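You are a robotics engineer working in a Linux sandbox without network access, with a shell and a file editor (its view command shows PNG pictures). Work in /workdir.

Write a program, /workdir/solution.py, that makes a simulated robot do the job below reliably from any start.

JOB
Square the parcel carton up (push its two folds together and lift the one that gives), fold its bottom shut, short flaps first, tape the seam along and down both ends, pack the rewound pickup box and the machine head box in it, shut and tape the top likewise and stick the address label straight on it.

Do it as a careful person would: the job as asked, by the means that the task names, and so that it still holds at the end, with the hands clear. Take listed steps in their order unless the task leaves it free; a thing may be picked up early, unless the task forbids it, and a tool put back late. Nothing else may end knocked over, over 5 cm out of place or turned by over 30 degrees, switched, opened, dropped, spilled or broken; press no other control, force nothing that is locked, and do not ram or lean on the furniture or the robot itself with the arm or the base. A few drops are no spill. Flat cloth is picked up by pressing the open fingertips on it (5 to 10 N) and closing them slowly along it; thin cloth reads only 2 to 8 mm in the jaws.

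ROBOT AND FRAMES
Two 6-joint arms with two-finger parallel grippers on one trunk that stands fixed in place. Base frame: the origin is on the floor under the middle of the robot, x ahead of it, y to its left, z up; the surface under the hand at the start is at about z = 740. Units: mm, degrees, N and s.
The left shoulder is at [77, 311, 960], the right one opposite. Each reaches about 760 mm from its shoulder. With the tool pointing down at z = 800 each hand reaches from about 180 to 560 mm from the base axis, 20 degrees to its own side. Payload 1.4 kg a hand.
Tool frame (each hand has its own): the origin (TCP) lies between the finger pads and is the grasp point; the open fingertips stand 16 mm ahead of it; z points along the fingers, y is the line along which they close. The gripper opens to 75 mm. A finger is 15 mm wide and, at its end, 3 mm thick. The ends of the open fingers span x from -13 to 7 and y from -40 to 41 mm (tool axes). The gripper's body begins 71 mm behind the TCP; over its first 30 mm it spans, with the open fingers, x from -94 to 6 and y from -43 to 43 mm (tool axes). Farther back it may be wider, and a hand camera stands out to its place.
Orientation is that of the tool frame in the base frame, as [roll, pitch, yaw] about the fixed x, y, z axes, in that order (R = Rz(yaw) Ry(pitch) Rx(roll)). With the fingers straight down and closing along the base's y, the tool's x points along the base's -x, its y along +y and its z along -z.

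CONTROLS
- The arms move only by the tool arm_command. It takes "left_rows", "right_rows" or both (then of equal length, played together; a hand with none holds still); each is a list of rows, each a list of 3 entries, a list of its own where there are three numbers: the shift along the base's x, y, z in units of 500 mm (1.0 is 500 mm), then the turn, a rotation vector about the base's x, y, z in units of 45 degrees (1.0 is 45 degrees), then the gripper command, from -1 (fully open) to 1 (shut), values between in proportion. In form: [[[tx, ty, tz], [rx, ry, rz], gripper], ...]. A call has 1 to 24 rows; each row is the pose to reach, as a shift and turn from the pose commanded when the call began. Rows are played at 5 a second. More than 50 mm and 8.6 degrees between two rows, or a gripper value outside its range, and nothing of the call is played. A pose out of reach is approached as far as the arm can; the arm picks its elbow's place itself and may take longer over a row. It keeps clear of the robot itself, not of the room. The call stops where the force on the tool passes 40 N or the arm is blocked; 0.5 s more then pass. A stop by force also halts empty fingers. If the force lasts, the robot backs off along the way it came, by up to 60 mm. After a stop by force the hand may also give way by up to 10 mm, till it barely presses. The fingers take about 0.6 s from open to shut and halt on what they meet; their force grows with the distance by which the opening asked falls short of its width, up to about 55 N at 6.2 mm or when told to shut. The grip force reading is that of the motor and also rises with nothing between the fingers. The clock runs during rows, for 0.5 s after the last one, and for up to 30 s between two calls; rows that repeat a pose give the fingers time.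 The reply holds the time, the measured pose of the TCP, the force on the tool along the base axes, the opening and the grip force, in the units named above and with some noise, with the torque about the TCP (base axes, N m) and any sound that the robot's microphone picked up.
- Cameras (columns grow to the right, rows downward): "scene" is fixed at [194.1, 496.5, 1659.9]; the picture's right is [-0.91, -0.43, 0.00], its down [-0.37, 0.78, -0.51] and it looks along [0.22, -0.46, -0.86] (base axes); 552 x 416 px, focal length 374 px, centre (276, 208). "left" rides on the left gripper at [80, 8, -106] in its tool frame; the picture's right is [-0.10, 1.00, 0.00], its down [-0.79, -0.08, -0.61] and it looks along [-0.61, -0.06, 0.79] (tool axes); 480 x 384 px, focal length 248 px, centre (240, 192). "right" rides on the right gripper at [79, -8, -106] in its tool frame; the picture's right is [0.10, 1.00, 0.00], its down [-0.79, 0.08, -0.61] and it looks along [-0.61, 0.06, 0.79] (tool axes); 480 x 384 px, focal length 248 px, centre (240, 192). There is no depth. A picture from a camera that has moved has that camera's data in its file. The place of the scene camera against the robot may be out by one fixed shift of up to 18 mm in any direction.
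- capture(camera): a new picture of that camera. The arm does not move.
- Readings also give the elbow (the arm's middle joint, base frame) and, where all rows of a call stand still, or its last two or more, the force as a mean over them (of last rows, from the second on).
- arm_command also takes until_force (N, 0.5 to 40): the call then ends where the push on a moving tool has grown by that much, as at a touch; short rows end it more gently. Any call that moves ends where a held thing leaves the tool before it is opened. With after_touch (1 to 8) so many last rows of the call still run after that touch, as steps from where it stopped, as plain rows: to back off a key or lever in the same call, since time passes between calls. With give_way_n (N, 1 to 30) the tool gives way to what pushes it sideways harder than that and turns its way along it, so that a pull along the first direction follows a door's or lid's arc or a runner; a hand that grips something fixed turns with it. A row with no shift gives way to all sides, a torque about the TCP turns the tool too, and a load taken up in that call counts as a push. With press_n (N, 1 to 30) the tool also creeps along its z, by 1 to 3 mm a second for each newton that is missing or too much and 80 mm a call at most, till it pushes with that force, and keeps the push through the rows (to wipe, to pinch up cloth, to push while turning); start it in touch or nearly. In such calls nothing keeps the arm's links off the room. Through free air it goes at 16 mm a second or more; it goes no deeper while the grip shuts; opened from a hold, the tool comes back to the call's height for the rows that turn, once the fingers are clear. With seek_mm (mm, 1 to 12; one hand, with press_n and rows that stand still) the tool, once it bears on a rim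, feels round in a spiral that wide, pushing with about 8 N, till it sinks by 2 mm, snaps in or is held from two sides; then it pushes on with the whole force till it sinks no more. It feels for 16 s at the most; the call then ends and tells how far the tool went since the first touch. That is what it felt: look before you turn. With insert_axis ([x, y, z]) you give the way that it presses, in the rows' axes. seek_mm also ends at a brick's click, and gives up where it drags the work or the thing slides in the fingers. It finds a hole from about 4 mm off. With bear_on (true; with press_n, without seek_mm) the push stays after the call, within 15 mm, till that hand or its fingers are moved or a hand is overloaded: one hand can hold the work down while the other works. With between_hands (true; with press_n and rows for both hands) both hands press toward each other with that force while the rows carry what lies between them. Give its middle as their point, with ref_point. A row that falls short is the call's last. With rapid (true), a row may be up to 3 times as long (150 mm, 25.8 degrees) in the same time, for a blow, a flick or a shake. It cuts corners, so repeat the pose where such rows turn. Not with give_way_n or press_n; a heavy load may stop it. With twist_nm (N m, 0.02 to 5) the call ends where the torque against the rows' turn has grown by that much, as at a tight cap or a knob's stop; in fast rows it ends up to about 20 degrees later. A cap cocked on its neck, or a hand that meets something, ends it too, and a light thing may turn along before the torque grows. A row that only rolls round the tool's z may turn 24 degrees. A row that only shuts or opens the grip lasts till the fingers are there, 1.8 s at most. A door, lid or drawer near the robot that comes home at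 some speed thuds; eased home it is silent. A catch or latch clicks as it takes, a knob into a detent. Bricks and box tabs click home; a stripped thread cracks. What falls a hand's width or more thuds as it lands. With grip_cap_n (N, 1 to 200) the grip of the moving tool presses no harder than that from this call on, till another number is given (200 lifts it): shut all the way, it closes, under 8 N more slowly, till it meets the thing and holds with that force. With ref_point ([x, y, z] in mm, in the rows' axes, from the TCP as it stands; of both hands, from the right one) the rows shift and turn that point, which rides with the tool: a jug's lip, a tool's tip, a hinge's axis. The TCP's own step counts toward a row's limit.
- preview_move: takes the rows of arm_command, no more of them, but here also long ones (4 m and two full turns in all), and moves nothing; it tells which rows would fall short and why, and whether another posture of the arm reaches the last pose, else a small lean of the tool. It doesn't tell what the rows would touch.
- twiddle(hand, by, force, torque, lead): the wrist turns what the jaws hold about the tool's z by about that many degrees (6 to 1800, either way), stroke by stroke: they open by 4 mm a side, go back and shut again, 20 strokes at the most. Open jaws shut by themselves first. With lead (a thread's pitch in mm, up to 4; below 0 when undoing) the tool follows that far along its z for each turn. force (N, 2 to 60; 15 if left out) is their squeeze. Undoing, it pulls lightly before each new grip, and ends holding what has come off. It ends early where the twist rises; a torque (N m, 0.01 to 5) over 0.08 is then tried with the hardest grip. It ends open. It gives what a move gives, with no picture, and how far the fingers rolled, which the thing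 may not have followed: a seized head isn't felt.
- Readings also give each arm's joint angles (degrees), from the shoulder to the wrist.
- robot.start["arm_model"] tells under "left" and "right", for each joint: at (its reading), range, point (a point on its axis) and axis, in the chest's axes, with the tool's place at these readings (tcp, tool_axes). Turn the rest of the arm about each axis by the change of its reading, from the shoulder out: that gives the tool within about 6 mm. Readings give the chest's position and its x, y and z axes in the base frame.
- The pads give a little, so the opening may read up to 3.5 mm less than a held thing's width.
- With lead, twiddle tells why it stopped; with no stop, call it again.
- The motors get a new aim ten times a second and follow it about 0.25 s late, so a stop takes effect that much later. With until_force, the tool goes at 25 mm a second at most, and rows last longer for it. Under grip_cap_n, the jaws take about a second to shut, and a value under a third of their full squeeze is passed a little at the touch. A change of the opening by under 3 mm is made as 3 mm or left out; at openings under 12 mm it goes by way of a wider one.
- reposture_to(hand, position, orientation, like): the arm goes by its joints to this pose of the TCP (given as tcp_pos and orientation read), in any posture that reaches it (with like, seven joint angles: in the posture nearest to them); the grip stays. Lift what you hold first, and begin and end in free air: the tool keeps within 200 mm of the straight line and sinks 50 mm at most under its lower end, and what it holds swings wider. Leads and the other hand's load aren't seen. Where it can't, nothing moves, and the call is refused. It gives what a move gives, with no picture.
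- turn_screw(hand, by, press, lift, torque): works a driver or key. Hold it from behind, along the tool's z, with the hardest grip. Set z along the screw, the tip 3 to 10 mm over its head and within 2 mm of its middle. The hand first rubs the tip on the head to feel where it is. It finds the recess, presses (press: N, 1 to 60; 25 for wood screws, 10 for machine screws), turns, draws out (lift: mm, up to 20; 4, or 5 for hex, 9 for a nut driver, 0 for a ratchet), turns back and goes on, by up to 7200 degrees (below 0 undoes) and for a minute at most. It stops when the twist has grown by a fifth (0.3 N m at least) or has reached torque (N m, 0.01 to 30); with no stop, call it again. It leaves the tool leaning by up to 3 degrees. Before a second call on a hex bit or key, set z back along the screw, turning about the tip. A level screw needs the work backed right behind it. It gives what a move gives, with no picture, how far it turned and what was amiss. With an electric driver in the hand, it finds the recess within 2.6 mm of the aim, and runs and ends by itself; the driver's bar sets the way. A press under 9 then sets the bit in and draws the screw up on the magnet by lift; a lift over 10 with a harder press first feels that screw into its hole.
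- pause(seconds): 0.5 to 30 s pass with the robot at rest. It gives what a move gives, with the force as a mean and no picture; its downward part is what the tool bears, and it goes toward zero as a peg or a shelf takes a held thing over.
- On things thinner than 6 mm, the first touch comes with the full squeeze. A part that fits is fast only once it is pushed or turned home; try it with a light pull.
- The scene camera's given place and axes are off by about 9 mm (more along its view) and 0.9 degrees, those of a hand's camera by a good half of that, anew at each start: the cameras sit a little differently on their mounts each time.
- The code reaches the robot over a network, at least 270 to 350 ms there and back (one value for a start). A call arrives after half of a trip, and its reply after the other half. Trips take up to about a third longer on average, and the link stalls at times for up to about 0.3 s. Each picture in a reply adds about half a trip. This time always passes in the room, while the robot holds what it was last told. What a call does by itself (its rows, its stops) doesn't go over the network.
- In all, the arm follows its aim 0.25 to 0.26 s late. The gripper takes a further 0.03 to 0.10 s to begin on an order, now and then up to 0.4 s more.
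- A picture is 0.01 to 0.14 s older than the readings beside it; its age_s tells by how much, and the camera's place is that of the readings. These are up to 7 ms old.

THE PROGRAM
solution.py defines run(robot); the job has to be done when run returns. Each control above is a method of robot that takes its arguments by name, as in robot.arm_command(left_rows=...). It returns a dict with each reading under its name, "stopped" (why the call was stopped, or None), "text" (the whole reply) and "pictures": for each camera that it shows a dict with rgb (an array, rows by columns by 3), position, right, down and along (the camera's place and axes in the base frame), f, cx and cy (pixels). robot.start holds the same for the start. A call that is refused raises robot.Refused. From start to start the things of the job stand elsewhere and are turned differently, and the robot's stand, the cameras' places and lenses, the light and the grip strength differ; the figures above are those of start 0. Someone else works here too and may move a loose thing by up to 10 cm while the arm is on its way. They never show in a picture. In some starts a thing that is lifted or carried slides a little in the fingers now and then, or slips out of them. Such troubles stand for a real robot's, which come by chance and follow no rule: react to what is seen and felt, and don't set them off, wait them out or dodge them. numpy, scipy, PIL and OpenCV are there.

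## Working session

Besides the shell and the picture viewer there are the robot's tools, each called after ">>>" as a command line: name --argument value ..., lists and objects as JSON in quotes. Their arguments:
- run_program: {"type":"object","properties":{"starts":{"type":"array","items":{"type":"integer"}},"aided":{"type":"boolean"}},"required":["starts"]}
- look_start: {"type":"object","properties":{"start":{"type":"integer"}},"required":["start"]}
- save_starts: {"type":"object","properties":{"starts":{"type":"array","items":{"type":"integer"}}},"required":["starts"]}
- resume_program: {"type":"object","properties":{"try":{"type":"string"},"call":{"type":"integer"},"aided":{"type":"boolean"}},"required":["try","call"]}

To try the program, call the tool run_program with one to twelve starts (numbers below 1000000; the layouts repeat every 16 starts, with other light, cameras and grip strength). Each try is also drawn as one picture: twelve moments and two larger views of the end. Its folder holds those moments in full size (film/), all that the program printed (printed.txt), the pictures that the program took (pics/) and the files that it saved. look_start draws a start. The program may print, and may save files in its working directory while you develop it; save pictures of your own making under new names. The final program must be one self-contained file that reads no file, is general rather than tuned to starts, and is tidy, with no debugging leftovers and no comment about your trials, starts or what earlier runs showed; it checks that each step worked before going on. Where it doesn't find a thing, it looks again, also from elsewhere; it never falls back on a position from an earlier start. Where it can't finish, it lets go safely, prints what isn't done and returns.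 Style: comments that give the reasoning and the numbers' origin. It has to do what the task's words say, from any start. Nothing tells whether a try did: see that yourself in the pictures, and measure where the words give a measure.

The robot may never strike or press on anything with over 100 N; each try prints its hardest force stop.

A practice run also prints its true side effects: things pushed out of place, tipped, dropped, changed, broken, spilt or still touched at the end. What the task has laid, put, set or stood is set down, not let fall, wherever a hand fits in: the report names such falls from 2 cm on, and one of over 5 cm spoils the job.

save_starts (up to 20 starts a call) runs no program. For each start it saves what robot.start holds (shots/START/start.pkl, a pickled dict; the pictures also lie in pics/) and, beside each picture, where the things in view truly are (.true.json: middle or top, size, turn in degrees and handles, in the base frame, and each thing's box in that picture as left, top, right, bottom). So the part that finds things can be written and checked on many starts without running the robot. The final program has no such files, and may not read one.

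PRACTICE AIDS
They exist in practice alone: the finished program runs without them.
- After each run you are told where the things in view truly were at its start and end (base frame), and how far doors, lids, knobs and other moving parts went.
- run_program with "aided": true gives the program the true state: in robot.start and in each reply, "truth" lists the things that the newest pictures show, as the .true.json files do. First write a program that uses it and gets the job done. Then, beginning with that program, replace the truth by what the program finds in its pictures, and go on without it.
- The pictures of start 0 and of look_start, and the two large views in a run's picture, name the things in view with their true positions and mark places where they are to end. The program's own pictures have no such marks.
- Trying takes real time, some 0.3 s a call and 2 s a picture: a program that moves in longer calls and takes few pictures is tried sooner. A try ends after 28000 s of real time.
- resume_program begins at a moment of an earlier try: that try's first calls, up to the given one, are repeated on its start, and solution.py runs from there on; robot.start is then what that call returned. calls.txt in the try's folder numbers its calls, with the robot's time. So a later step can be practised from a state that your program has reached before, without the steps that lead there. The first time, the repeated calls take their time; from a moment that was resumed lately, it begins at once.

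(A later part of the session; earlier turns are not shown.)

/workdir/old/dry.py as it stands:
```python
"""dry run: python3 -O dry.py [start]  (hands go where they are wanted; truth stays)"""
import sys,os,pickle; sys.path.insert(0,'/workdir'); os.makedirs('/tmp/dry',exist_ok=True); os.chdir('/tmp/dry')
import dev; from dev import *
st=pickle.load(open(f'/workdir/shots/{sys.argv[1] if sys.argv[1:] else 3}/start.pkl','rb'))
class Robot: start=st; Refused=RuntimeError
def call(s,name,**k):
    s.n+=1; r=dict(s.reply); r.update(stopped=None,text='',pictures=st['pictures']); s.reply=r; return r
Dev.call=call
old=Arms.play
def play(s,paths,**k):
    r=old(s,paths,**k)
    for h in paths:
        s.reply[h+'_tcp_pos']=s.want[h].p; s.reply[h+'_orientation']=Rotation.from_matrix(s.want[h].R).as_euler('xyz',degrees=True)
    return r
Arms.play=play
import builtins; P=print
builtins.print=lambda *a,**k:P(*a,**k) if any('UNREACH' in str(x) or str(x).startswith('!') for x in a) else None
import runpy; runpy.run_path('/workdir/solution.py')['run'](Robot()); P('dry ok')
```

```bash
cd /workdir; cat core.py
```

```text
import copy
import functools
import itertools
import re
from collections import Counter, namedtuple

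import cv2
import numpy as np
from scipy.linalg import block_diag
from scipy.optimize import least_squares
from scipy.sparse.csgraph import dijkstra
from scipy.spatial.transform import Rotation


# ---------------------------------------------------------------- geometry

def V(*a):
    return np.array(a, float)


X, Y, Z = np.eye(3)
HANDS = ('left', 'right')
OTHER = {'left': 'right', 'right': 'left'}
TABLE = 740.0


def unit(v):
    return np.asarray(v, float) / np.linalg.norm(v)


def sin(deg):
    return np.sin(np.radians(deg))


def cos(deg):
    return np.cos(np.radians(deg))


def exp(turn):
    """Rotation matrix of a rotation vector in degrees."""
    return cv2.Rodrigues(np.radians(turn))[0]


def log(R):
    return np.degrees(Rotation.from_matrix(R).as_rotvec())


def Rz(deg):
    return exp(Z * deg)


def heading(deg):
    return V(cos(deg), sin(deg), 0)


def azimuth(v):
    return np.degrees(np.arctan2(v[1], v[0]))


def wrap(deg, period=360):
    return (deg + period / 2) % period - period / 2


def cross(a, b):
    return V(a[1] * b[2] - a[2] * b[1], a[2] * b[0] - a[0] * b[2], a[0] * b[1] - a[1] * b[0])


def frame(z, x):
    """Axes with this z, and x as near to the given one as can be."""
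    z = unit(z)
    x = unit(x - z * (x @ z))
    return np.array([x, cross(z, x), z]).T


def blend(A, B, t):
    return exp(log(B @ A.T) * t) @ A


DOWN = frame(-Z, -X)


def tool(az, tilt, roll=0):
    """Fingers leaning by tilt from straight down toward az; at roll 0 the camera trails."""
    return Rz(az) @ exp(-Y * tilt) @ DOWN @ Rz(roll)


Box = namedtuple('Box', 'c R size')


def box_distance(P, box):
    d = np.abs((P - box.c) @ box.R) - np.asarray(box.size) / 2
    return np.linalg.norm(np.maximum(d, 0), axis=-1) + np.minimum(d.max(-1), 0)


# ---------------------------------------------------------------- the arms

# Link lengths and joint ranges as robot.start["arm_model"] gives them.
BASE = {'left': V(60, 300, 960), 'right': V(60, -300, 960)}
UPPER, FORE, WRIST, CRANK = 264.0, 252.2, 74.0, 13.76
HAND = V(44, 0, 166.3)
Q_MIN, Q_MAX = V(-140, -88, 2, -88, -88, -118), V(140, 118, 175, 88, 88, 118)
# Each joint is a spring (N m/rad): torque reading over deflection.
STIFFNESS = V(80, 80, 80, 10, 10, 10)
TIP = V(0, 0, 16)


def ik(hand, p, R):
    """Joint angles, least margin to a limit (degrees) and points along the links; takes stacks."""
    W = p - R @ HAND - BASE[hand]
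    a = np.arctan2(W[..., 1], W[..., 0])
    ca, sa = np.cos(a), np.sin(a)

    def in_plane(v):
        return ca * v[..., 0] + sa * v[..., 1], ca * v[..., 1] - sa * v[..., 0], v[..., 2]

    def point(r, z):
        return BASE[hand] + np.stack([(20 + r) * ca, (20 + r) * sa, z], -1)

    zx, zy, zz = in_plane(R[..., 2])
    xx, xy, xz = in_plane(R[..., 0])
    yaw, pitch = np.arcsin(np.clip(zy, -1, 1)), np.arctan2(-zz, zx)
    cp, sp = np.cos(pitch), np.sin(pitch)
    roll = np.arctan2(np.cos(yaw) * xy - np.sin(yaw) * (xx * cp - xz * sp), -xx * sp - xz * cp)
    r, z = np.hypot(W[..., 0], W[..., 1]) - 20 - WRIST * cp, W[..., 2] + WRIST * sp
    d = np.hypot(r, z)
    bend = np.arccos(np.clip((d * d - UPPER ** 2 - FORE ** 2) / (2 * UPPER * FORE), -1, 1))
    j2 = np.arctan2(r, z) - np.arctan2(FORE * np.sin(bend), UPPER + FORE * np.cos(bend))
    j3 = bend + np.radians(CRANK)
    q = np.degrees(np.stack([a, j2, j3, pitch + np.pi / 2 - j2 - j3, yaw, roll], -1))
    margin = np.minimum(np.minimum(q - Q_MIN, Q_MAX - q).min(-1), (UPPER + FORE - d) / 2)
    elbow, wrist, last = point(UPPER * np.sin(j2), UPPER * np.cos(j2)), point(r, z), W + BASE[hand]
    motor = last + 55 * np.stack([sp * ca, sp * sa, cp], -1)
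    links = np.stack([elbow, .67 * elbow + .33 * wrist, .33 * elbow + .67 * wrist, wrist, last, motor], -2)
    return q, margin, links


def fk(hand, q):
    """TCP and axes at these joint angles; takes stacks."""
    a, j2, j3, j4, yaw, roll = np.moveaxis(q, -1, 0)[..., None]
    fore, pitch = j2 + j3 - CRANK, j2 + j3 + j4 - 90
    out, side = cos(a) * X + sin(a) * Y, cos(a) * Y - sin(a) * X
    ahead, below = cos(pitch) * out - sin(pitch) * Z, -sin(pitch) * out - cos(pitch) * Z
    last = (BASE[hand] + out * (20 + UPPER * sin(j2) + FORE * sin(fore))
            + Z * (UPPER * cos(j2) + FORE * cos(fore)) + WRIST * ahead)
    z, y = cos(yaw) * ahead + sin(yaw) * side, cos(yaw) * side - sin(yaw) * ahead
    x = cos(roll) * below + sin(roll) * y
    R = np.stack([x, np.cross(z, x), z], -1)
    return last + R @ HAND, R


def jacobian(hand, q):
    """Rows: the TCP's shift (m) and turn (rad) for one radian of each joint."""
    p, R = fk(hand, q)
    A, pitch = Rz(q[0]), q[1] + q[2] + q[3] - 90
    shoulder = BASE[hand] + 20 * A[:, 0]
    elbow = shoulder + A @ V(sin(q[1]), 0, cos(q[1])) * UPPER
    last = p - R @ HAND
    wrist = last - A @ V(cos(pitch), 0, -sin(pitch)) * WRIST
    axes = np.array([Z, A[:, 1], A[:, 1], A[:, 1], A @ V(sin(pitch), 0, cos(pitch)), R[:, 2]])
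    points = np.array([BASE[hand], shoulder, elbow, wrist, last, last])
    return np.vstack([np.cross(axes, p - points).T / 1000, axes.T])


def wrench(force, arm=0 * Z):
    """Force (N) and torque (N m) about the TCP, for a force that acts arm (mm) away from it."""
    return np.concatenate([force, cross(arm, force) / 1000])


@functools.lru_cache(None)
def hand_points(hand, opening):
    """Balls (middles in tool axes, radii) that cover the fin-shaped fingers, body and camera."""
    balls = []
    for side in (-1, 1):
        for z, x0, x1, thick in [(15, -7, 6, 3), (0, -17, 7, 4), (-18, -32, 8, 7), (-38, -50, 10, 14),
                                 (-50, -68, 11, 18), (-60, -92, 12, 21), (-70, -92, 12, 21)]:
            for x in np.linspace(x0, x1, 2 + int((x1 - x0) / 30)):
                balls += [(x, side * opening / 2, z, 0), (x, side * (opening / 2 + thick), z, 0)]
    balls += [(x, y, z, 0) for x in (-90, -44, 6) for y in (-43, 0, 43) for z in (-71, -85)]
    balls += [(-44, 0, -105, 30), (-44, 0, -135, 30), (-72, 0, -95, 18), (10, 0, -110, 8),
              (45, 0, -110, 8), (82, 8 if hand == 'left' else -8, -108, 18)]
    balls = np.array(balls, float)
    return balls[:, :3], balls[:, 3]


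def arm_balls(hand, p, R, opening):
    """Balls that cover hand and arm at these poses, their radii, and the joint margin."""
    _, margin, links = ik(hand, p, R)
    P, radii = hand_points(hand, opening)
    P = p[..., None, :] + P @ np.swapaxes(R, -1, -2)
    return np.concatenate([P, links], -2), np.r_[radii, 45, 38, 38, 42, 35, 36], margin


# The robot's own platform and mast, measured in the scene camera's pictures.
BODY = [Box(V(40, 0, 873), np.eye(3), (250, 850, 50)), Box(V(-40, 0, 1300), np.eye(3), (70, 70, 850)),
        *[Box(base - Z * 25, np.eye(3), (130, 130, 110)) for base in BASE.values()]]


def clearance(P, radii, boxes, floor=TABLE):
    """Least distance of each set of balls from the table and the boxes."""
    d = (P[..., 2] - radii).min(-1) - floor
    for box in boxes:
        d = np.minimum(d, (box_distance(P, box) - radii).min(-1))
    return d


def arm_boxes(hand, p, R, opening):
    """The arm as an obstacle for the other one."""
    links = ik(hand, p, R)[2]
    boxes = [Box(p + R @ V(*c), R, size) for c, size in
             [((-5, 0, -4), (26, opening + 12, 40)), ((-21, 0, -34), (62, opening + 28, 22)),
              ((-41, 0, -58), (104, opening + 42, 28)), ((-44, 0, -85), (100, 86, 30)),
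              ((-44, 0, -135), (64, 64, 70)), ((50, 0, -108), (100, 44, 36))]]
    for a, b in (BASE[hand], links[0]), (links[0], links[3]), (links[3], links[4]), (links[4], links[5]):
        boxes.append(Box((a + b) / 2, frame(b - a, V(.3, .5, .8)), (76, 76, np.linalg.norm(b - a) + 60)))
    return boxes


def find_route(hand, start, goal, opening, boxes, held=None):
    """Joint angles along a free way between two postures, or None. A roadmap is searched, and
    only the legs of the shortest way are checked. Near its ends the way may be as tight as they are."""
    def room(q):
        p, R = fk(hand, q)
        P, radii, margin = arm_balls(hand, p, R, opening)
        if held is not None:
            P = np.concatenate([P, p[:, None] + held[0] @ np.swapaxes(R, 1, 2)], 1)
            radii = np.r_[radii, held[1]]
        return np.where(margin > min(3, tightest), clearance(P, radii, boxes), -99), p

    def leg(a, b):
        return a + (b - a) * np.linspace(0, 1, 2 + int(np.abs(b - a) @ lever / 22))[:, None]

    def free(q):
        d, p = room(q)
        near = [e - 2 + .25 * np.linalg.norm(p - at, axis=1) for e, at in zip(ends, places)]
        return d >= np.minimum(wanted, np.minimum(*near))

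    lever = V(8, 8, 7, 4, 3, 2)  # about the mm that the hand moves for a degree of each joint
    tightest = min(ik(hand, *fk(hand, q))[1] for q in (start, goal)) - 1
    ends, places = room(np.array([start, goal]))
    random = np.random.default_rng(0)
    for count, wanted in (0, 25), (100, 25), (100, 12), (400, 12), (400, 5):
        nodes = [start, goal]
        for q in start, goal:
            p, R = fk(hand, q)
            for back, up in itertools.product((0, 40, 90), (0, 40, 90, 160)):
                nodes.append(ik(hand, p - R[:, 2] * back + Z * up, R)[0])
        for share in np.linspace(0, 1, 5 if count else 0):
            q = start + (goal - start) * share
            p, R = fk(hand, q)
            for nearer, up in itertools.product((0, 50, 110, 180), (0, 30, 70, 130, 200)):
                nodes.append(ik(hand, p - heading(q[0]) * nearer + Z * up, R)[0])
        t = random.random((count, 1))
        around = start + (goal - start) * t + random.normal(size=(count, 6)) * V(18, 18, 22, 22, 20, 25)
        nodes = np.vstack([nodes, around + V(0, -12, -5, 0, 0, 0)])
        keep = free(nodes) & (nodes > Q_MIN).all(1) & (nodes < Q_MAX).all(1)
        keep[:2] = True
        nodes = nodes[keep]
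        cost = np.linalg.norm((nodes[:, None] - nodes) * lever, axis=2) + 40
        checked = set()
        for _ in range(40 + count // 2):
            length, before = dijkstra(cost, indices=0, return_predecessors=True)
            if not np.isfinite(length[1]):
                break
            route = [1]
            while route[0]:
                route.insert(0, before[route[0]])
            for i, j in zip(route, route[1:]):
                if (i, j) not in checked and not free(leg(nodes[i], nodes[j])).all():
                    cost[i, j] = cost[j, i] = 0
                    break
                checked.add((i, j))
            else:
                return np.vstack([leg(nodes[i], nodes[j])[1:] for i, j in zip(route, route[1:])])
    return None


# A wanted state of a hand: TCP, axes, opening (mm) and the wrench that it is to exert.
Way = namedtuple('Way', 'p R opening push', defaults=(None,) * 4)
FREE = np.zeros(6)


def fill(last, way):
    """What a way leaves out stays as it was."""
    return Way(*(a if b is None else b for a, b in zip(last, way)))


class Arms:
    """Plays wanted poses on the robot. The joints are springs, so a push or a carried weight
    is made by commanding each joint beyond its wanted angle by torque / stiffness."""

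    stretch = .06

    def __init__(self, robot):
        self.robot, self.reply, self.sounds = robot, robot.start, []
        self.load = {h: (0.0, 0 * Z) for h in HANDS}
        self.bias = {h: np.zeros(15) for h in HANDS}  # of the joints (degrees), the arm's place (mm) and its camera's seat
        self.sent, self.adrift = {h: self.reading(h) for h in HANDS}, set()  # commanded poses; those known only roughly
        self.want = {h: Way(*self.pose(h), 75, FREE) for h in HANDS}

    def call(self, name, **args):
        reply = getattr(self.robot, name)(**args)
        if 'left_tcp_pos' in reply:
            self.reply = reply
        self.sounds += re.findall(r'\w+', ' '.join(re.findall(r'heard:(.*)', reply['text'])))
        return reply

    def heard(self, sound):
        """How often this sound has come since it was last asked for."""
        count = self.sounds.count(sound)
        self.sounds = [other for other in self.sounds if other != sound]
        return count

    def reading(self, hand):
        R = Rotation.from_euler('xyz', self.reply[hand + '_orientation'], degrees=True).as_matrix()
        return np.array(self.reply[hand + '_tcp_pos'], float), R

    def pose(self, hand):
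        p, R = fk(hand, ik(hand, *self.reading(hand))[0] + self.bias[hand][:6])
        return p + self.bias[hand][6:9], R

    def opening(self, hand):
        return self.reply[hand + '_opening']

    def weight(self, hand, R):
        newtons, middle = self.load[hand]
        return wrench(newtons * Z, R @ middle)

    def command(self, hand, way):
        q = ik(hand, way.p - self.bias[hand][6:9], way.R)[0] - self.bias[hand][:6]
        J = jacobian(hand, q)
        bend = J.T @ (way.push + self.weight(hand, way.R)) / STIFFNESS
        # The robot calls an arm blocked once its command lies some 75 mm from it.
        bend *= self.stretch / max(self.stretch, np.linalg.norm(J[:3] @ bend))
        return fk(hand, np.clip(q + np.degrees(bend), Q_MIN + 1, Q_MAX - 1))

    def line(self, hand, ways, step=35, turn=7, start=None):
        """Rows along straight lines through these ways; what a way leaves out stays as it was."""
        rows, last = [], start or self.want[hand]
        for way in ways:
            way = fill(last, way)
            spin = log(way.R @ last.R.T)
            n = int(np.ceil(max(1, np.linalg.norm(way.p - last.p) / step, np.linalg.norm(spin) / turn,
                                np.linalg.norm(way.push[:3] - last.push[:3]) / 2.5)))
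            for t in np.arange(1, n + 1) / n:
                rows.append(Way(last.p + (way.p - last.p) * t, exp(spin * t) @ last.R, way.opening,
                                last.push + (way.push - last.push) * t))
            last = way
        return rows

    def play(self, paths):
        """Plays rows for one hand or both together; returns why it was stopped, or None."""
        paths = {h: list(itertools.accumulate(rows, fill, initial=self.want[h]))[1:] for h, rows in paths.items()}
        n = max(len(rows) for rows in paths.values())
        steps, last = [], dict(self.sent)
        for i in range(n):
            ways = {h: rows[min(i, len(rows) - 1)] for h, rows in paths.items()}
            poses = {h: self.command(h, way) for h, way in ways.items()}
            parts = int(np.ceil(max(max(1, np.linalg.norm(p - last[h][0]) / 48,
                                        np.linalg.norm(log(R @ last[h][1].T)) / 8.3)
                                    for h, (p, R) in poses.items())))
            for t in np.arange(1, parts + 1) / parts:
                steps.append({h: (last[h][0] + (p - last[h][0]) * t, blend(last[h][1], R, t), ways[h])
                              for h, (p, R) in poses.items()})
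            last.update(poses)
        for i in range(0, len(steps), 24):
            chunk = steps[i:i + 24]
            rows = {h + '_rows': self.rows(h, [(*s[h][:2], s[h][2].opening) for s in chunk]) for h in paths}
            try:
                reply = self.call('arm_command', **rows)
            except self.robot.Refused as refusal:
                reply = {**self.call('pause', seconds=.5), 'stopped': str(refusal)}
            for h in paths:
                self.sent[h], self.want[h] = chunk[-1][h][:2], chunk[-1][h][2]
            if reply['stopped'] or 'as far as the arm can' in reply['text']:
                idle = {h: [self.want[h]] for h in HANDS if h not in paths and self.want[h].push.any()}
                self.recover(paths)
                if idle:
                    self.play(idle)
                return reply['stopped'] or 'out of reach'
        return None

    def rows(self, hand, poses):
        p0, R0 = self.sent[hand]
        return [[((p - p0) / 500).tolist(), (log(R @ R0.T) / 45).tolist(), float(np.clip(1 - opening / 37.5, -1, 1))]
                for p, R, opening in poses]

    def reaches(self, hand, ways, then=()):
        """Asks the robot whether its own guard would let the hand take these ways, and then the other
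        hand those. Three rows lead there, and don't count."""
        commands = [self.command(hand, fill(self.want[hand], way)) for way in ways[:12]]
        start, goal = ik(hand, *self.sent[hand])[0], ik(hand, *commands[0])[0]
        poses = {hand: list(zip(*fk(hand, start + (goal - start) * V(.25, .5, .75)[:, None]))) + commands}
        if then:
            other = OTHER[hand]
            poses[other] = [self.sent[other]] * len(poses[hand]) + [self.command(other, way) for way in then]
            poses[hand] += commands[-1:] * len(then)
        try:
            reply = self.call('preview_move', **{h + '_rows': self.rows(h, [(*c, 0) for c in poses[h]]) for h in poses})
        except self.robot.Refused:
            return True
        return all(int(row) <= 3 for row in re.findall(r"row (\d+): the arm would meet", reply['text']))

    def recover(self, moving):
        """After a stop the commanded poses aren't told, so they are set anew to where the hands are."""
        for h in HANDS:
            self.want[h] = Way(*self.pose(h), self.want[h].opening, FREE)
            if not self.set_command(h, *self.reading(h)) and h in moving:
                # The motors' torque then shows it roughly.
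                q = ik(h, *self.reading(h))[0]
                felt = np.r_[self.reply[h + '_contact_force'], self.reply[h + '_torque']]
                self.sent[h] = fk(h, q - np.degrees(jacobian(h, q).T @ felt / STIFFNESS))

    def set_command(self, hand, p, R):
        """Commands a pose outright. Near the other arm or the body the robot refuses that."""
        try:
            self.call('reposture_to', hand=hand, position=p.tolist(), like=self.reply[hand + '_joint angles'],
                      orientation=Rotation.from_matrix(R).as_euler('xyz', degrees=True).tolist())
        except self.robot.Refused:
            self.adrift.add(hand)
            return False
        self.sent[hand] = p, R
        self.adrift.discard(hand)
        return True

    def move(self, hand, *ways, step=35, turn=7):
        return self.play({hand: self.line(hand, ways, step, turn)})

    def move_both(self, left, right, step=35, turn=7):
        return self.play({'left': self.line('left', left, step, turn),
                          'right': self.line('right', right, step, turn)})

    def shift(self, hand, by, step=35):
        return self.move(hand, Way(self.want[hand].p + by), step=step)

    def settle(self, hand):
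        """Friction can stop a stretched arm 20 mm short, so it is sent on by what it lacks."""
        goal = self.want[hand].p
        for _ in range(3):
            lack = goal - self.pose(hand)[0]
            if np.linalg.norm(lack) > 7:
                self.shift(hand, unit(lack) * min(np.linalg.norm(lack), 10))

    def grip(self, hand, opening):
        return self.play({hand: [Way(opening=opening)] * 3})

    def error(self, hand):
        """How far the hand is from where it is wanted: shift (mm) and turn (degrees)."""
        (p, R), want = self.pose(hand), self.want[hand]
        return p - want.p, log(R @ want.R.T)

    def exerted(self, hand, point=TIP):
        """The force (N) that the hand exerts at this point of the tool, from the springs' deflection."""
        p, R = self.reading(hand)
        q = ik(hand, p, R)[0]
        J = jacobian(hand, q)
        torque = STIFFNESS * np.radians(ik(hand, *self.sent[hand])[0] - q) - J.T @ self.weight(hand, R)
        A = J.T @ np.array([wrench(e, R @ point) for e in np.eye(3)]).T
        friction = V(.8, .8, .8, .15, .15, .15)
        return np.linalg.lstsq(A / friction[:, None], torque / friction, rcond=None)[0]
```

```bash
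cd /workdir; cat v35.py; echo ------; cat d5.py; echo -----; cat d6.py; echo ----; cat d4.py
```

```text
from v28 import *
np.set_printoptions(precision=0,suppress=True)
ims=[]; seen=set()
for e in get(run=lambda r:r>=92,cam='scene',step=lambda s:s.startswith('pack'))[::-1]:
    d=load(e); st=d['state']
    if not st['packed'] or any(st['held'].values()) or st['packed'][-1].split()[0] not in e['step']: continue
    name=st['packed'][-1]
    if (e['k'],name) in seen: continue
    seen.add((e['k'],name))
    s=F(d); v=s.view('scene'); f,_,acc=s.locate('carton',[v],60); acc()
    t=time.time(); f,off,acc=s.locate(name,[s.view('scene')],40); T=truth(d); tr=''
    loc=lambda p:(V(p[0],p[1],0)-s.carton.c)@s.carton.R[:,:2]
    if name in T and 'parcel carton inside' in T: tr=(np.array(T[name]['centre'])-T['parcel carton inside']['top'])@s.carton.R[:,:2]
    print(e['k'],e['n'],name[:3],'nominal',loc(s.goods[name].p),'fit',loc(f.values),'true',tr,Q(f),sure(f,5),'%.1f'%(time.time()-t))
------
from dry import *
def firsts(name='square_up1'):
    out={}
    for f in sorted(glob.glob(f'/workdir/runs/09[0-4]*/ck_{name}*')):
        k=int(f.split('_start')[1].split('/')[0]); out[k%16]=ck(f.split('/')[-2],name)
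    return dict(sorted(out.items()))
if __name__=='__main__':
  for L,f in firsts().items():
    s=Dry(f); B=s.things['board']; Fd=s.things['feeder']; Lf=s.things['leaflet']
    o=np.array(grid((-114,-57,0,57,114),(-79,0,79),(0,))); c=s.spot+Z*10
    stand=c+o@Rz(s.seam).T; piv=c-heading(s.seam)*105
    sw=np.vstack([piv+(o+X*105)@Rz(a).T for a in (118,108,98)])
    lie=c-heading(12)*70+np.array(grid((0,60,120,180),(-114,0,114),(0,)))@Rz(12).T
    print(L,'edge',round(s.edge),'spot',s.spot[:2],round(s.seam),'board',B[0].c[:2],round(azimuth(B[0].R[:,0])),*[f'{n} b{clearance(P,0,B,0):.0f} f{clearance(P+Z*30,0,Fd,0):.0f} l{clearance(P+Z*30,0,Lf,0):.0f}' for n,P in [('stand',stand),('swing',sw),('lie',lie)]])
-----
from dry import *
for f in sorted(glob.glob('runs/09[124]*/ck_roll_over2*')):
    run=f.split('/')[1]
    try: a=pickle.load(open(ck(run,'swing2',-1),'rb'))['carton']
    except Exception: continue
    b=pickle.load(open(f,'rb'))['carton']; p=a.at(-105,0,0)+heading(98)*105
    print(run[4:],a.c[:2],round(azimuth(a.R[:,0])),'->',b.c[:2],round(azimuth(b.R[:,0])),'over',(b.c-p)[:2],end=' | ')
----
from dry import *
import os
end=HALF[0]+CARD/2+ROLLER
for f in sorted(glob.glob('runs/09[124]*/ck_tape2*')):
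    run=f.split('/')[1]
    if f!=os.path.relpath(ck(run,'tape2')): continue
    s=Dry(f); s.hold=TAPING; r=[]
    for a in [(100,ROLLER,42),(end+10,-13,39),(end,-52,37),(end,-52,60),(end+40,-52,60)]:
        w=s.gun_way(taping(s.carton,*a)); P,rad,m=arm_balls('right',w.p,w.R,22); r.append(round(clearance(P,rad,BODY,0)))
    L=open(f'runs/{run}/log.txt').read(); L=L[L.index('== tape2'):]
    print(run,s.carton.c[:2],round(azimuth(s.carton.R[:,0])),'spot',s.spot[:2],'edge',round(s.edge),r,L.count("robot's body"))
```

```bash
cd /workdir; cat eyes.py
```

```text
from things import *


# ---------------------------------------------------------------- seeing

# Ranges of log(red / green), log(blue / green) and log brightness. Each is taken against
# the table's green, which cancels the light and the camera's colour cast.
COLOURS = {'table': ((-.3, .075), (-.13, .13), (-1.5, .6)),
           'card': ((.22, .66), (-.6, -.03), (-3, 1.2)),
           'orange': ((.42, 1.1), (-3, -.3), (-3, 1.2)),
           'rim': ((.27, 1.1), (-3, .03), (-3, 1.2)),
           'red': ((.68, 2), (-.25, .22), (-1.2, 1.2)),
           'purple': ((.27, 1.3), (.17, .9), (-3, 1.2)),
           'white': ((-.1, .28), (-.02, .4), (.2, 2)),
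           'paper': ((.05, .3), (-.02, .4), (-1.2, 2)),
           'black': ((.04, .3), (.06, .5), (-4, -.15)),
           'board': ((.06, .6), (-.6, .06), (-1.2, .8))}
SOFTNESS = V(.015, .02, .06)

# A convex flat piece of a thing. Faces of one patch show no edge between them.
Face = namedtuple('Face', 'corners colour patch')
Fit = namedtuple('Fit', 'values error outline inside seen score views')


def prism(pose, outline, low, high, colour, patch):
    """Top and sides of an upright prism."""
    top, foot = (pose.p + np.c_[outline, np.full(len(outline), z)] @ pose.R.T for z in (high, low))
    sides = [np.array([top[i - 1], top[i], foot[i], foot[i - 1]]) for i in range(len(top) * (high > low))]
    return [Face(corners, colour, patch) for corners in [top] + sides]


def oblong(x0, x1, y0, y1):
    return np.array([(x0, y0), (x1, y0), (x1, y1), (x0, y1)], float)


def disc(x, y, radius):
    return np.array([(x + radius * cos(a), y + radius * sin(a)) for a in range(0, 360, 24)]) * 1.0


def placed(x, y, z, yaw):
    return Pose(V(x, y, z), Rz(yaw))


def carton_faces(carton, flaps):
    # The folds take up a little of the walls.
    shear = X, V(.983 * carton.skew, np.sqrt(1 - carton.skew ** 2), 0), Z
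    panels = {}
    for (side, n), bent in zip(SIDES.items(), flaps):
        middle, along = n * HALF, cross(Z, n)
        wall, flap = (along * (abs(along) @ HALF + more) for more in (0, -4.75))
        panels[side + ' wall'] = middle + np.outer((-1, 1, 1, -1), wall) + np.outer((-1, -1, 1, 1), Z * HALF[2])
        for end, angle in (1, bent), (-1, 0):
            if end > 0 or carton.foot == ON_FLAPS:
                hinge = middle + Z * end * (HALF[2] + (CARD - 8 * abs(n[0])) * max(sin(angle), 0) / 2)
                edge = hinge + (Z * end * cos(angle) - n * sin(angle)) * (FLAP - 2 * abs(n[0]))
                panels[side + ' foot' * (end < 0)] = np.array([hinge - flap, hinge + flap, edge + flap, edge - flap])
    if carton.foot == ON_BOTTOM:
        panels['bottom'] = np.c_[oblong(-1, 1, -1, 1) * HALF[:2], np.full(4, -ON_BOTTOM)]
    axes = shear @ carton.R.T
    return [Face(carton.c + corners @ axes, 'card', name) for name, corners in panels.items()]


def lying(x, y, az, angle, foot):
    """The carton on its near wall, its side walls at this angle."""
    return Carton(V(x, y, TABLE + CARD + HALF[1] * sin(angle)), exp(heading(az) * -90) @ Rz(az), foot, cos(angle))


def posed(carton, x, y, az, angle):
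    """A carton in the same posture at another place."""
    if carton.R[2, 2] < .5:
        return lying(x, y, az, np.clip(angle, 2.2, 140), carton.foot)
    return Carton(V(x, y, TABLE + carton.foot), Rz(az), carton.foot, cos(angle))


def flat_faces(x, y, yaw, angle=2.2):
    return carton_faces(lying(x, y, yaw + 180, angle, ON_FLAPS), (0, 0, 0, 0))


def gun_faces(x, y, yaw):
    gun = placed(x, y, TABLE + 29, yaw)
    return (prism(gun, disc(-106, 60, 54.8), -25, 23, 'orange', 'roll') + prism(gun, disc(-106, 60, 37.5), 24.5, 24.5, 'red', 'hub')
            + prism(gun, oblong(-295, -175, 23.5, 45.5), -16, 14, 'red', 'handle'))


def box_faces(name, top, tag='white'):
    (length, width, height), colour = GOODS[name], 'purple' if 'pickup' in name else 'rim'
    outline = oblong(-1, 1, -1, 1) * (length, width) / 2
    return (prism(top, outline, -height, 0, colour, name)
            + prism(top, outline - np.sign(outline) * 5, .3, .3, tag, name + ' tag'))


def lying_box_faces(name, z, x, y, yaw):
    return box_faces(name, placed(x, y, z, yaw))


def label_faces(z, x, y, yaw):
    return prism(placed(x, y, z, yaw), oblong(-57, 57, -38, 38), 0, 0, 'white', 'label')


def held_label_faces(x, y, yaw):
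    """The label with one half down on the parcel, and the other rising to the fingers."""
    rims = [V(x, y, ON_PARCEL) + V((along, -38, up), (along, 38, up)) @ Rz(yaw).T
            for along, up in [(57, 0), (10, 0), (-25, 5), (-55, 14)]]
    return [Face(np.vstack([a, b[::-1]]), 'white', 'label') for a, b in zip(rims, rims[1:])]


def feeder_faces(x, y, yaw):
    return (prism(placed(x, y, TABLE + 87, yaw), oblong(-33, 85, -60, 60), -75, -1, 'black', 'feeder')
            + label_faces(TABLE + 87, x, y, yaw))


def board_faces(x, y, yaw):
    return prism(placed(x, y, TABLE, yaw), oblong(-160, 160, -100, 100), 0, 12, 'board', 'board')


def table_faces(edge):
    """A strip along the table's near edge."""
    return [Face(np.c_[oblong(edge, edge + 40, y, y + 100), np.full(4, TABLE)], 'table', 'table') for y in range(-600, 300, 100)]


def leaflet_faces(x, y, yaw):
    return [Face(V(x, y, TABLE + 3) + np.array([(-96, -211, 0), (-96, 211, 0), (56, 211, 262), (56, -211, 262)]) @ Rz(yaw).T, 'white', 'leaflet')]


class View:
    """A picture, and where its camera is: as told, but for a fix (mm, degrees) with a covariance, its doubt."""

    hand = None

    def __init__(self, picture, fix, doubt, green=None):
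        axes = np.array([picture[axis] for axis in ('right', 'down', 'along')], float).T
        self.told, self.f = Pose(V(*picture['position']), axes), picture['f']
        self.usual, self.trust, self.doubt = fix, np.linalg.inv(doubt), doubt  # the first two stay as they were beforehand
        self.correct(fix)
        self.coarse = 2 if self.f < 300 else 1  # from near by, what the models leave out covers more pixels
        self.centre = V(picture['cx'], picture['cy']) - .5
        self.rgb = np.sqrt(picture['rgb'].astype(np.float32))
        logs = np.log(cv2.GaussianBlur(picture['rgb'].astype(np.float32), (0, 0), .7) + 4)
        r, g, b = np.moveaxis(logs, -1, 0)
        table = (2 * g - r - b > .2) & (g > r) & (g > np.log(50))
        self.green = np.median(logs[table], 0) if green is None or table.mean() > .08 else green
        r, g, b = np.moveaxis(logs - self.green, -1, 0)
        self.tones, self.maps = np.dstack([r - g, b - g, (r + g + b) / 3]), {}
        self.open, self.glare = np.ones(r.shape, np.float32), np.float32(picture['rgb'][..., 0] > 245)

    def correct(self, fix):
        self.fix, self.camera = fix, Pose(self.told.p + fix[:3], exp(fix[3:]) @ self.told.R)

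    def like(self, colour):
        """How surely each pixel has this colour, from 0 to 1."""
        if colour not in self.maps:
            low, high = np.float32(COLOURS[colour]).T
            within_ = (np.minimum(self.tones - low, high - self.tones) / np.float32(SOFTNESS)).min(-1)
            # Where red is overexposed, a colour pales.
            paled = self.tones[..., 0] > low[0] / 2 if colour in ('red', 'orange') else colour in ('rim', 'purple')
            self.maps[colour] = np.maximum((1 + np.tanh(within_ / 2)) / 2, self.glare * .7 * paled)
        return self.maps[colour]

    def project(self, points):
        local = (points - self.camera.p) @ self.camera.R
        return self.centre + self.f * local[..., :2] / np.maximum(local[..., 2:], 5)

    def shows(self, faces):
        """Leaves out the faces that lie beside the picture or reach behind the camera."""
        pixels = [self.project(face.corners) for face in faces]
        return [face for face, at in zip(faces, pixels) if (at.max(0) > -20).all() and (at.min(0) < 2 * self.centre + 20).all()
                and ((face.corners - self.camera.p) @ self.camera.R[:, 2]).min() > 15]

    def rays(self, pixels):
        return np.concatenate([(pixels - self.centre) / self.f, np.ones_like(pixels[..., :1])], -1) @ self.camera.R.T

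    def onto(self, points, z):
        """Where the lines of sight through these points meet a level."""
        rays = points - self.camera.p
        return self.camera.p + rays * (z - self.camera.p[2]) / np.minimum(rays[..., 2:], -1e-3)

    def read(self, image, pixels):
        flat = np.float32(pixels.reshape(-1, pixels.shape[-2], 2))
        return cv2.remap(image, flat, None, cv2.INTER_LINEAR).reshape(pixels.shape[:-1] + image.shape[2:])

    def hide(self, points, margin=2):
        """Leaves out what lies behind the hull of these points."""
        points = points[(points - self.camera.p) @ self.camera.R[:, 2] > 5]
        if len(points):
            hull = cv2.convexHull(np.int32(np.clip(self.project(points), -3000, 3000)))
            cv2.fillConvexPoly(self.open, hull, 0)
            cv2.polylines(self.open, [hull], True, 0, 2 * margin)

    def hit(self, faces, pixels):
        """The number of the face that shows at each pixel, or -1."""
        rays, found, nearest = self.rays(pixels), np.full(len(pixels), -1), np.zeros(len(pixels))
        for k, face in enumerate(faces):
            corners = face.corners - self.camera.p
            following = np.roll(corners, -1, 0)
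            planes = corners[:, [1, 2, 0]] * following[:, [2, 0, 1]] - corners[:, [2, 0, 1]] * following[:, [1, 2, 0]]
            normal = planes.sum(0)
            away = normal @ corners[0]
            nearness = rays @ normal / (away + 1e-9)
            shows = (nearness > nearest) & (rays @ planes.T * away > 0).all(1)
            found[shows], nearest[shows] = k, nearness[shows]
        return found

    def search(self, model, guesses, z, middle, reach):
        """Slides each guess, whose first two values are x and y, over the picture as seen from above
        at this height. Returns them with their best x and y, the best one first."""
        step, drawings = 3, []
        for guess in guesses:
            faces = sorted(model(*middle[:2], *guess), key=lambda face: face.corners[:, 2].mean())
            drawings.append([(np.clip(self.onto(face.corners, z)[:, :2] - middle[:2], -600, 600), face.colour) for face in faces])
        every = np.vstack([corners for drawing in drawings for corners, _ in drawing])
        low, size, spare = every.min(0) - 15, np.int32((np.ptp(every, axis=0) + 30) / step), int(reach / step)
        xs, ys = (middle[i] + low[i] + step * np.arange(-spare, size[i] + spare) for i in (0, 1))
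        pixels = self.project(np.dstack([*np.meshgrid(xs, ys), np.full((len(ys), len(xs)), z)]))
        colours = sorted({colour for _, colour in drawings[0]})
        seen = self.read(self.open, pixels)
        maps = cv2.merge([(self.read(self.like(colour), pixels) - .3) * seen for colour in colours])
        found = []
        for guess, drawing in zip(guesses, drawings):
            shape = np.zeros((size[1], size[0], len(colours)), np.float32)
            for corners, colour in drawing:
                cv2.fillConvexPoly(shape, np.int32((corners - low) / step * 16), [float(colour == c) for c in colours], shift=4)
            # Round the thing its colours must end.
            rim = cv2.dilate(shape.max(-1), np.ones((7, 7))) - shape.max(-1)
            _, score, _, at = cv2.minMaxLoc(cv2.matchTemplate(maps, shape - .5 * rim[..., None], cv2.TM_CCORR))
            found.append((score, V(*middle[:2] + step * (np.array(at) - spare), *guess)))
        return [values for _, values in sorted(found, key=lambda pair: -pair[0])]

    def align(self, faces, reach=42):
        """Turns the camera so that the faces come to lie on their colours."""
        faces, step = self.shows(faces), 3
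        size = np.int32(2 * self.centre / step) + 1
        pixels = np.dstack(np.meshgrid(*[(np.arange(n + 2 * reach // step) - reach // step) * float(step) for n in size]))
        hit = self.hit(faces, pixels.reshape(-1, 2)).reshape(pixels.shape[:2])
        colours, score = np.array([face.colour for face in faces] + ['']), 0
        for colour in set(colours) - {'', 'table'}:
            seen = ((self.like(colour) - .4) * self.open)[::step, ::step][:size[1], :size[0]]
            score = score + cv2.matchTemplate(np.float32(colours[hit] == colour), np.ascontiguousarray(seen), cv2.TM_CCORR)
        if np.ndim(score):
            shifts = np.dstack(np.meshgrid(*[np.arange(n) * step - reach for n in score.shape[::-1]]))
            x, y = shifts.reshape(-1, 2)[np.argmax(score - (shifts ** 2).sum(-1) / 60)]
            self.correct(self.fix + np.r_[0, 0, 0, self.camera.R @ np.degrees(V(-y, x, 0) / self.f) * .8])

    def edges(self, faces, reach):
        """Looks across the visible edges for where they are in the picture. Returns, for points on
        them: weights on the corners, normals, offsets, sureness, whether colours part there, and patches."""
        corners = self.project(np.vstack([face.corners for face in faces]))
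        counts = np.array([len(face.corners) for face in faces])
        owner, starts = np.repeat(np.arange(len(faces)), counts), np.cumsum(counts) - counts
        following = starts[owner] + (np.arange(len(owner)) + 1 - starts[owner]) % counts[owner]
        along = corners[following] - corners
        lengths = np.linalg.norm(along, axis=1) + 1e-6
        parts = np.clip(np.round(lengths / 8), 1, 24).astype(int)
        edge = np.repeat(np.arange(len(owner)), parts)
        share = (np.arange(len(edge)) - (np.cumsum(parts) - parts)[edge] + .5) / parts[edge]
        points, tangents = corners[edge] + along[edge] * share[:, None], (along / lengths[:, None])[edge]
        normals = tangents[:, ::-1] * (1, -1)
        middles = np.add.reduceat(corners, starts) / counts[:, None]
        normals *= np.sign(((points - middles[owner[edge]]) * normals).sum(1))[:, None]
        inner, outer = self.hit(faces, np.vstack([points - normals * .2, points + normals * 1.2])).reshape(2, -1)
        colours, patches = (np.array([face[i] for face in faces] + ['']) for i in (1, 2))
        keep = ((inner == owner[edge]) & (colours[inner] != '') & (patches[inner] != patches[outer]) & (lengths[edge] > 3)
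                & (self.read(self.open, points[None])[0] > .99))
        # An edge that lies on another face is left to the face in front, whose own edge it is.
        edge, share, points, tangents, normals, inner, outer = (a[keep] for a in (edge, share, points, tangents, normals, inner, outer))
        if not len(edge):
            return None
        offsets = np.arange(-reach - 3, reach + 3.1, .5)
        spread = np.minimum(lengths / parts, 8)[edge, None, None, None] * V(-.37, -.12, .12, .37)[:, None, None]
        pixels = points[:, None, None] + normals[:, None, None] * offsets[:, None] + tangents[:, None, None] * spread

        def sides(profile, near, far):
            n = len(offsets) - 12
            return [np.mean([profile[:, 6 + sign * k:6 + sign * k + n] for k in range(near, far + 1)], 0) for sign in (-1, 1)]

        contrast = np.linalg.norm(np.subtract(*sides(self.read(self.rgb, pixels).mean(1), 1, 3)), axis=-1)
        own = np.zeros(pixels.shape[::2])
        for colour in set(colours[inner]):
            own[colours[inner] == colour] = self.read(self.like(colour), pixels[colours[inner] == colour]).mean(1)
        (inside, outside), parting = sides(own, 2, 5), colours[inner] != colours[outer]
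        sure = np.where(parting[:, None], inside * (1 - .85 * outside), np.minimum(inside, outside))
        sure *= contrast / (contrast + 1.5) * np.minimum(*sides(self.read(self.open, pixels).min(1), 1, 4))
        offsets = offsets[6:-6]
        best = np.argmax(sure * np.exp(-(offsets / reach) ** 2 / 2), 1)[:, None]
        around = np.clip(best + np.arange(-3, 4), 0, len(offsets) - 1)
        peak = np.take_along_axis(contrast, around, 1) ** 4 + 1e-9
        weights = np.zeros((len(edge), len(owner)))
        weights[np.arange(len(edge)), edge], weights[np.arange(len(edge)), following[edge]] = 1 - share, share
        offsets = (offsets[around] * peak).sum(1) / peak.sum(1)
        return weights, normals, offsets, np.take_along_axis(sure, best, 1)[:, 0], parting, patches[inner]

    def evidence(self, faces, patch):
        """How much of the faces' edges shows, less what should show; those of one patch count twice."""
        faces = self.shows(faces)
        found = faces and self.edges(faces, 2 * self.coarse)
        if not found:
            return 0
        _, _, offsets, sure, _, patches = found
        return (sure * np.exp(-(offsets / self.coarse / 2) ** 2) - .28) @ (1 + (patches == patch)) / self.coarse

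    def judge(self, faces, scenery=()):
        """Of the faces' area (mm2): what has their colour, what is in sight, all of it; and a score that
        grows with each part that they explain, by its colour and by being as bright as its face."""
        faces = [face for face in faces if ((face.corners - self.camera.p) @ self.camera.R[:, 2]).min() > 15]
        if not faces:
            return np.zeros(4)
        points = np.vstack([face.corners for face in faces])
        low, high = (np.clip(end(self.project(points), 0), -200, 750) for end in (np.min, np.max))
        step = max(1, np.sqrt(np.prod(high - low) / 6000))
        pixels = np.dstack(np.meshgrid(*[np.arange(a, b + step, step) for a, b in zip(low, high)]))
        hit = self.hit(faces + self.shows(scenery), pixels.reshape(-1, 2)).reshape(pixels.shape[:2])
        seen, bright = self.read(self.open, pixels) > .99, self.read(self.tones, pixels)[..., 2]
        likes = {colour: self.read(self.like(colour), pixels) for colour in {face.colour for face in faces}}
        right = uneven = 0
        for k, face in enumerate(faces):
            mine = seen & (hit == k)
            if mine.any():
                right += likes[face.colour][mine].sum()
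                uneven += (np.minimum(abs(bright[mine] - np.median(bright[mine])), .5) * likes[face.colour][mine]).sum()
        whole = (hit >= 0) & (hit < len(faces))
        shown, size = (seen & whole).sum(), step * np.linalg.norm(points.mean(0) - self.camera.p) / self.f
        return V(right, shown, whole.sum(), 2 * right - shown - 1.5 * uneven) * size ** 2


def fit(views, model, start, spread, usual=None, scenery=(), reaches=(7, 5, 4, 3, 2, 2), trust=1):
    """Moves a model's values, and the cameras, till the edges lie on those in the pictures. The values
    may stray from the usual ones by about their spread. The scenery stays where it is."""
    def corners(faces):
        return np.vstack([face.corners for face in faces])

    values, usual, n = np.array(start, float), np.array(start if usual is None else usual, float), len(start)
    # The card's thickness and a picture's blur widen every outline alike: that is a camera's seventh value.
    prior = block_diag(*np.power(spread, -2.0), *[block_diag(view.trust, (.3 * view.coarse) ** -2) for view in views])
    outline, error = 0, np.array(spread, float)
    for reach in reaches:
        own, rows = model(*values), []
        nudged = [model(*values + e * .2) for e in np.eye(n)]
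        for k, view in enumerate(views):
            shown = {id(face) for face in view.shows(own)}
            mine, rest = [i for i, face in enumerate(own) if id(face) in shown], view.shows(scenery)
            faces = [own[i] for i in mine] + rest
            found = view.edges(faces, reach * view.coarse) if faces else None
            if found is None:
                continue
            weights, normals, offsets, sure, parting, _ = found
            points, now = corners(faces), view.project(corners(faces))
            moved = ([corners([other[i] for i in mine] + rest) for other in nudged] + [points - e * .2 for e in np.eye(3)]
                     + [view.camera.p + (points - view.camera.p) @ exp(e * .2) for e in np.eye(3)])
            J = np.zeros((len(offsets), len(prior)))
            J[:, np.r_[:n, n + 7 * k:n + 7 * k + 7]] = np.c_[
                np.array([((weights @ (view.project(P) - now)) * normals).sum(1) * 5 for P in moved]).T, parting]
            counts = parting & (weights[:, :sum(len(own[i].corners) for i in mine)].sum(1) > .5)
            rows.append((J / view.coarse, offsets / view.coarse, sure, counts))
        if not rows:
            break
        J, offsets, sure, counts = (np.concatenate(column) for column in zip(*rows))
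        back, change = np.concatenate([usual - values, *[np.r_[view.usual - view.fix, 0] for view in views]]), 0 * prior[0]
        for scale in np.geomspace(reach, reach / 4, 5):
            weight = trust * sure ** 2 / (1 + ((offsets - J @ change) / scale) ** 2) ** 2
            doubt = np.linalg.inv(J.T * weight @ J + prior)
            change = doubt @ (J.T * weight @ offsets + prior @ back)
        values += change[:n]
        for view, k in zip(views, range(n, len(change), 7)):
            view.correct(view.fix + change[k:k + 6])
            view.doubt = doubt[k:k + 6, k:k + 6]
        outline = ((sure > .2) & (abs(offsets - J @ change) < 1.2))[counts].sum() / max(counts.sum(), 8)
        error = np.sqrt(np.diag(doubt))[:n]
    right, shown, whole, score = np.sum([view.judge(model(*values), scenery) for view in views], 0)
    return Fit(values, error, outline, right / max(shown, 1), shown / max(whole, 1), score, views)


def seek(views, model, guesses, z, middle, reach, spread, scenery=()):
    """The best fit of a thing that lies within reach of a point, from where each view suggests it."""
    found = []
    for view in views:
        first = view.search(model, guesses, z, middle, reach)[0]
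        for start in view.search(model, guesses, z, first, 30)[:3 if len(views) < 2 else 2]:
            trial = [copy.copy(other) for other in views]
            for other in trial:
                if other.coarse > 1:
                    other.align([*model(*start), *scenery])
            found.append(fit(trial, model, start, spread, None, scenery, (11, 7, 5, 4, 3, 2, 2)))
    return max(found, key=merit)


def merit(found):
    return found.score * (1 + found.outline * np.sign(found.score))


def corners_of(box):
    return box.c + np.array(grid(*[(-.5, .5)] * 3)) * box.size @ box.R.T


def hide_arm(view, hand, p, R, opening, own=False):
    """The hand's own camera sees between its fingers, and nothing of the arm."""
    points = hand_points(hand, opening)[0]
    fingers = points[points[:, 2] > -71]
    for part in *(fingers[fingers[:, 1] * side >= 0] for side in (-1, 1)), np.array(grid((-94, 12), (-60, 60), (-66, -100))):
        view.hide(p + part @ R.T, 12 if own else 5)
    if not own:
        for box in arm_boxes(hand, p, R, opening)[4:6]:
            view.hide(corners_of(box), 5)
        links = ik(hand, p, R)[2]
        ball = np.array([v for v in grid(*[(-1, 0, 1)] * 3) if any(v)])
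        for a, b in (BASE[hand], links[0]), (links[0], links[3]), (links[3], links[4]), (links[4], links[5]):
            view.hide(np.vstack([end + 48 * ball / np.linalg.norm(ball, axis=1)[:, None] for end in (a, b)]), 3)
```

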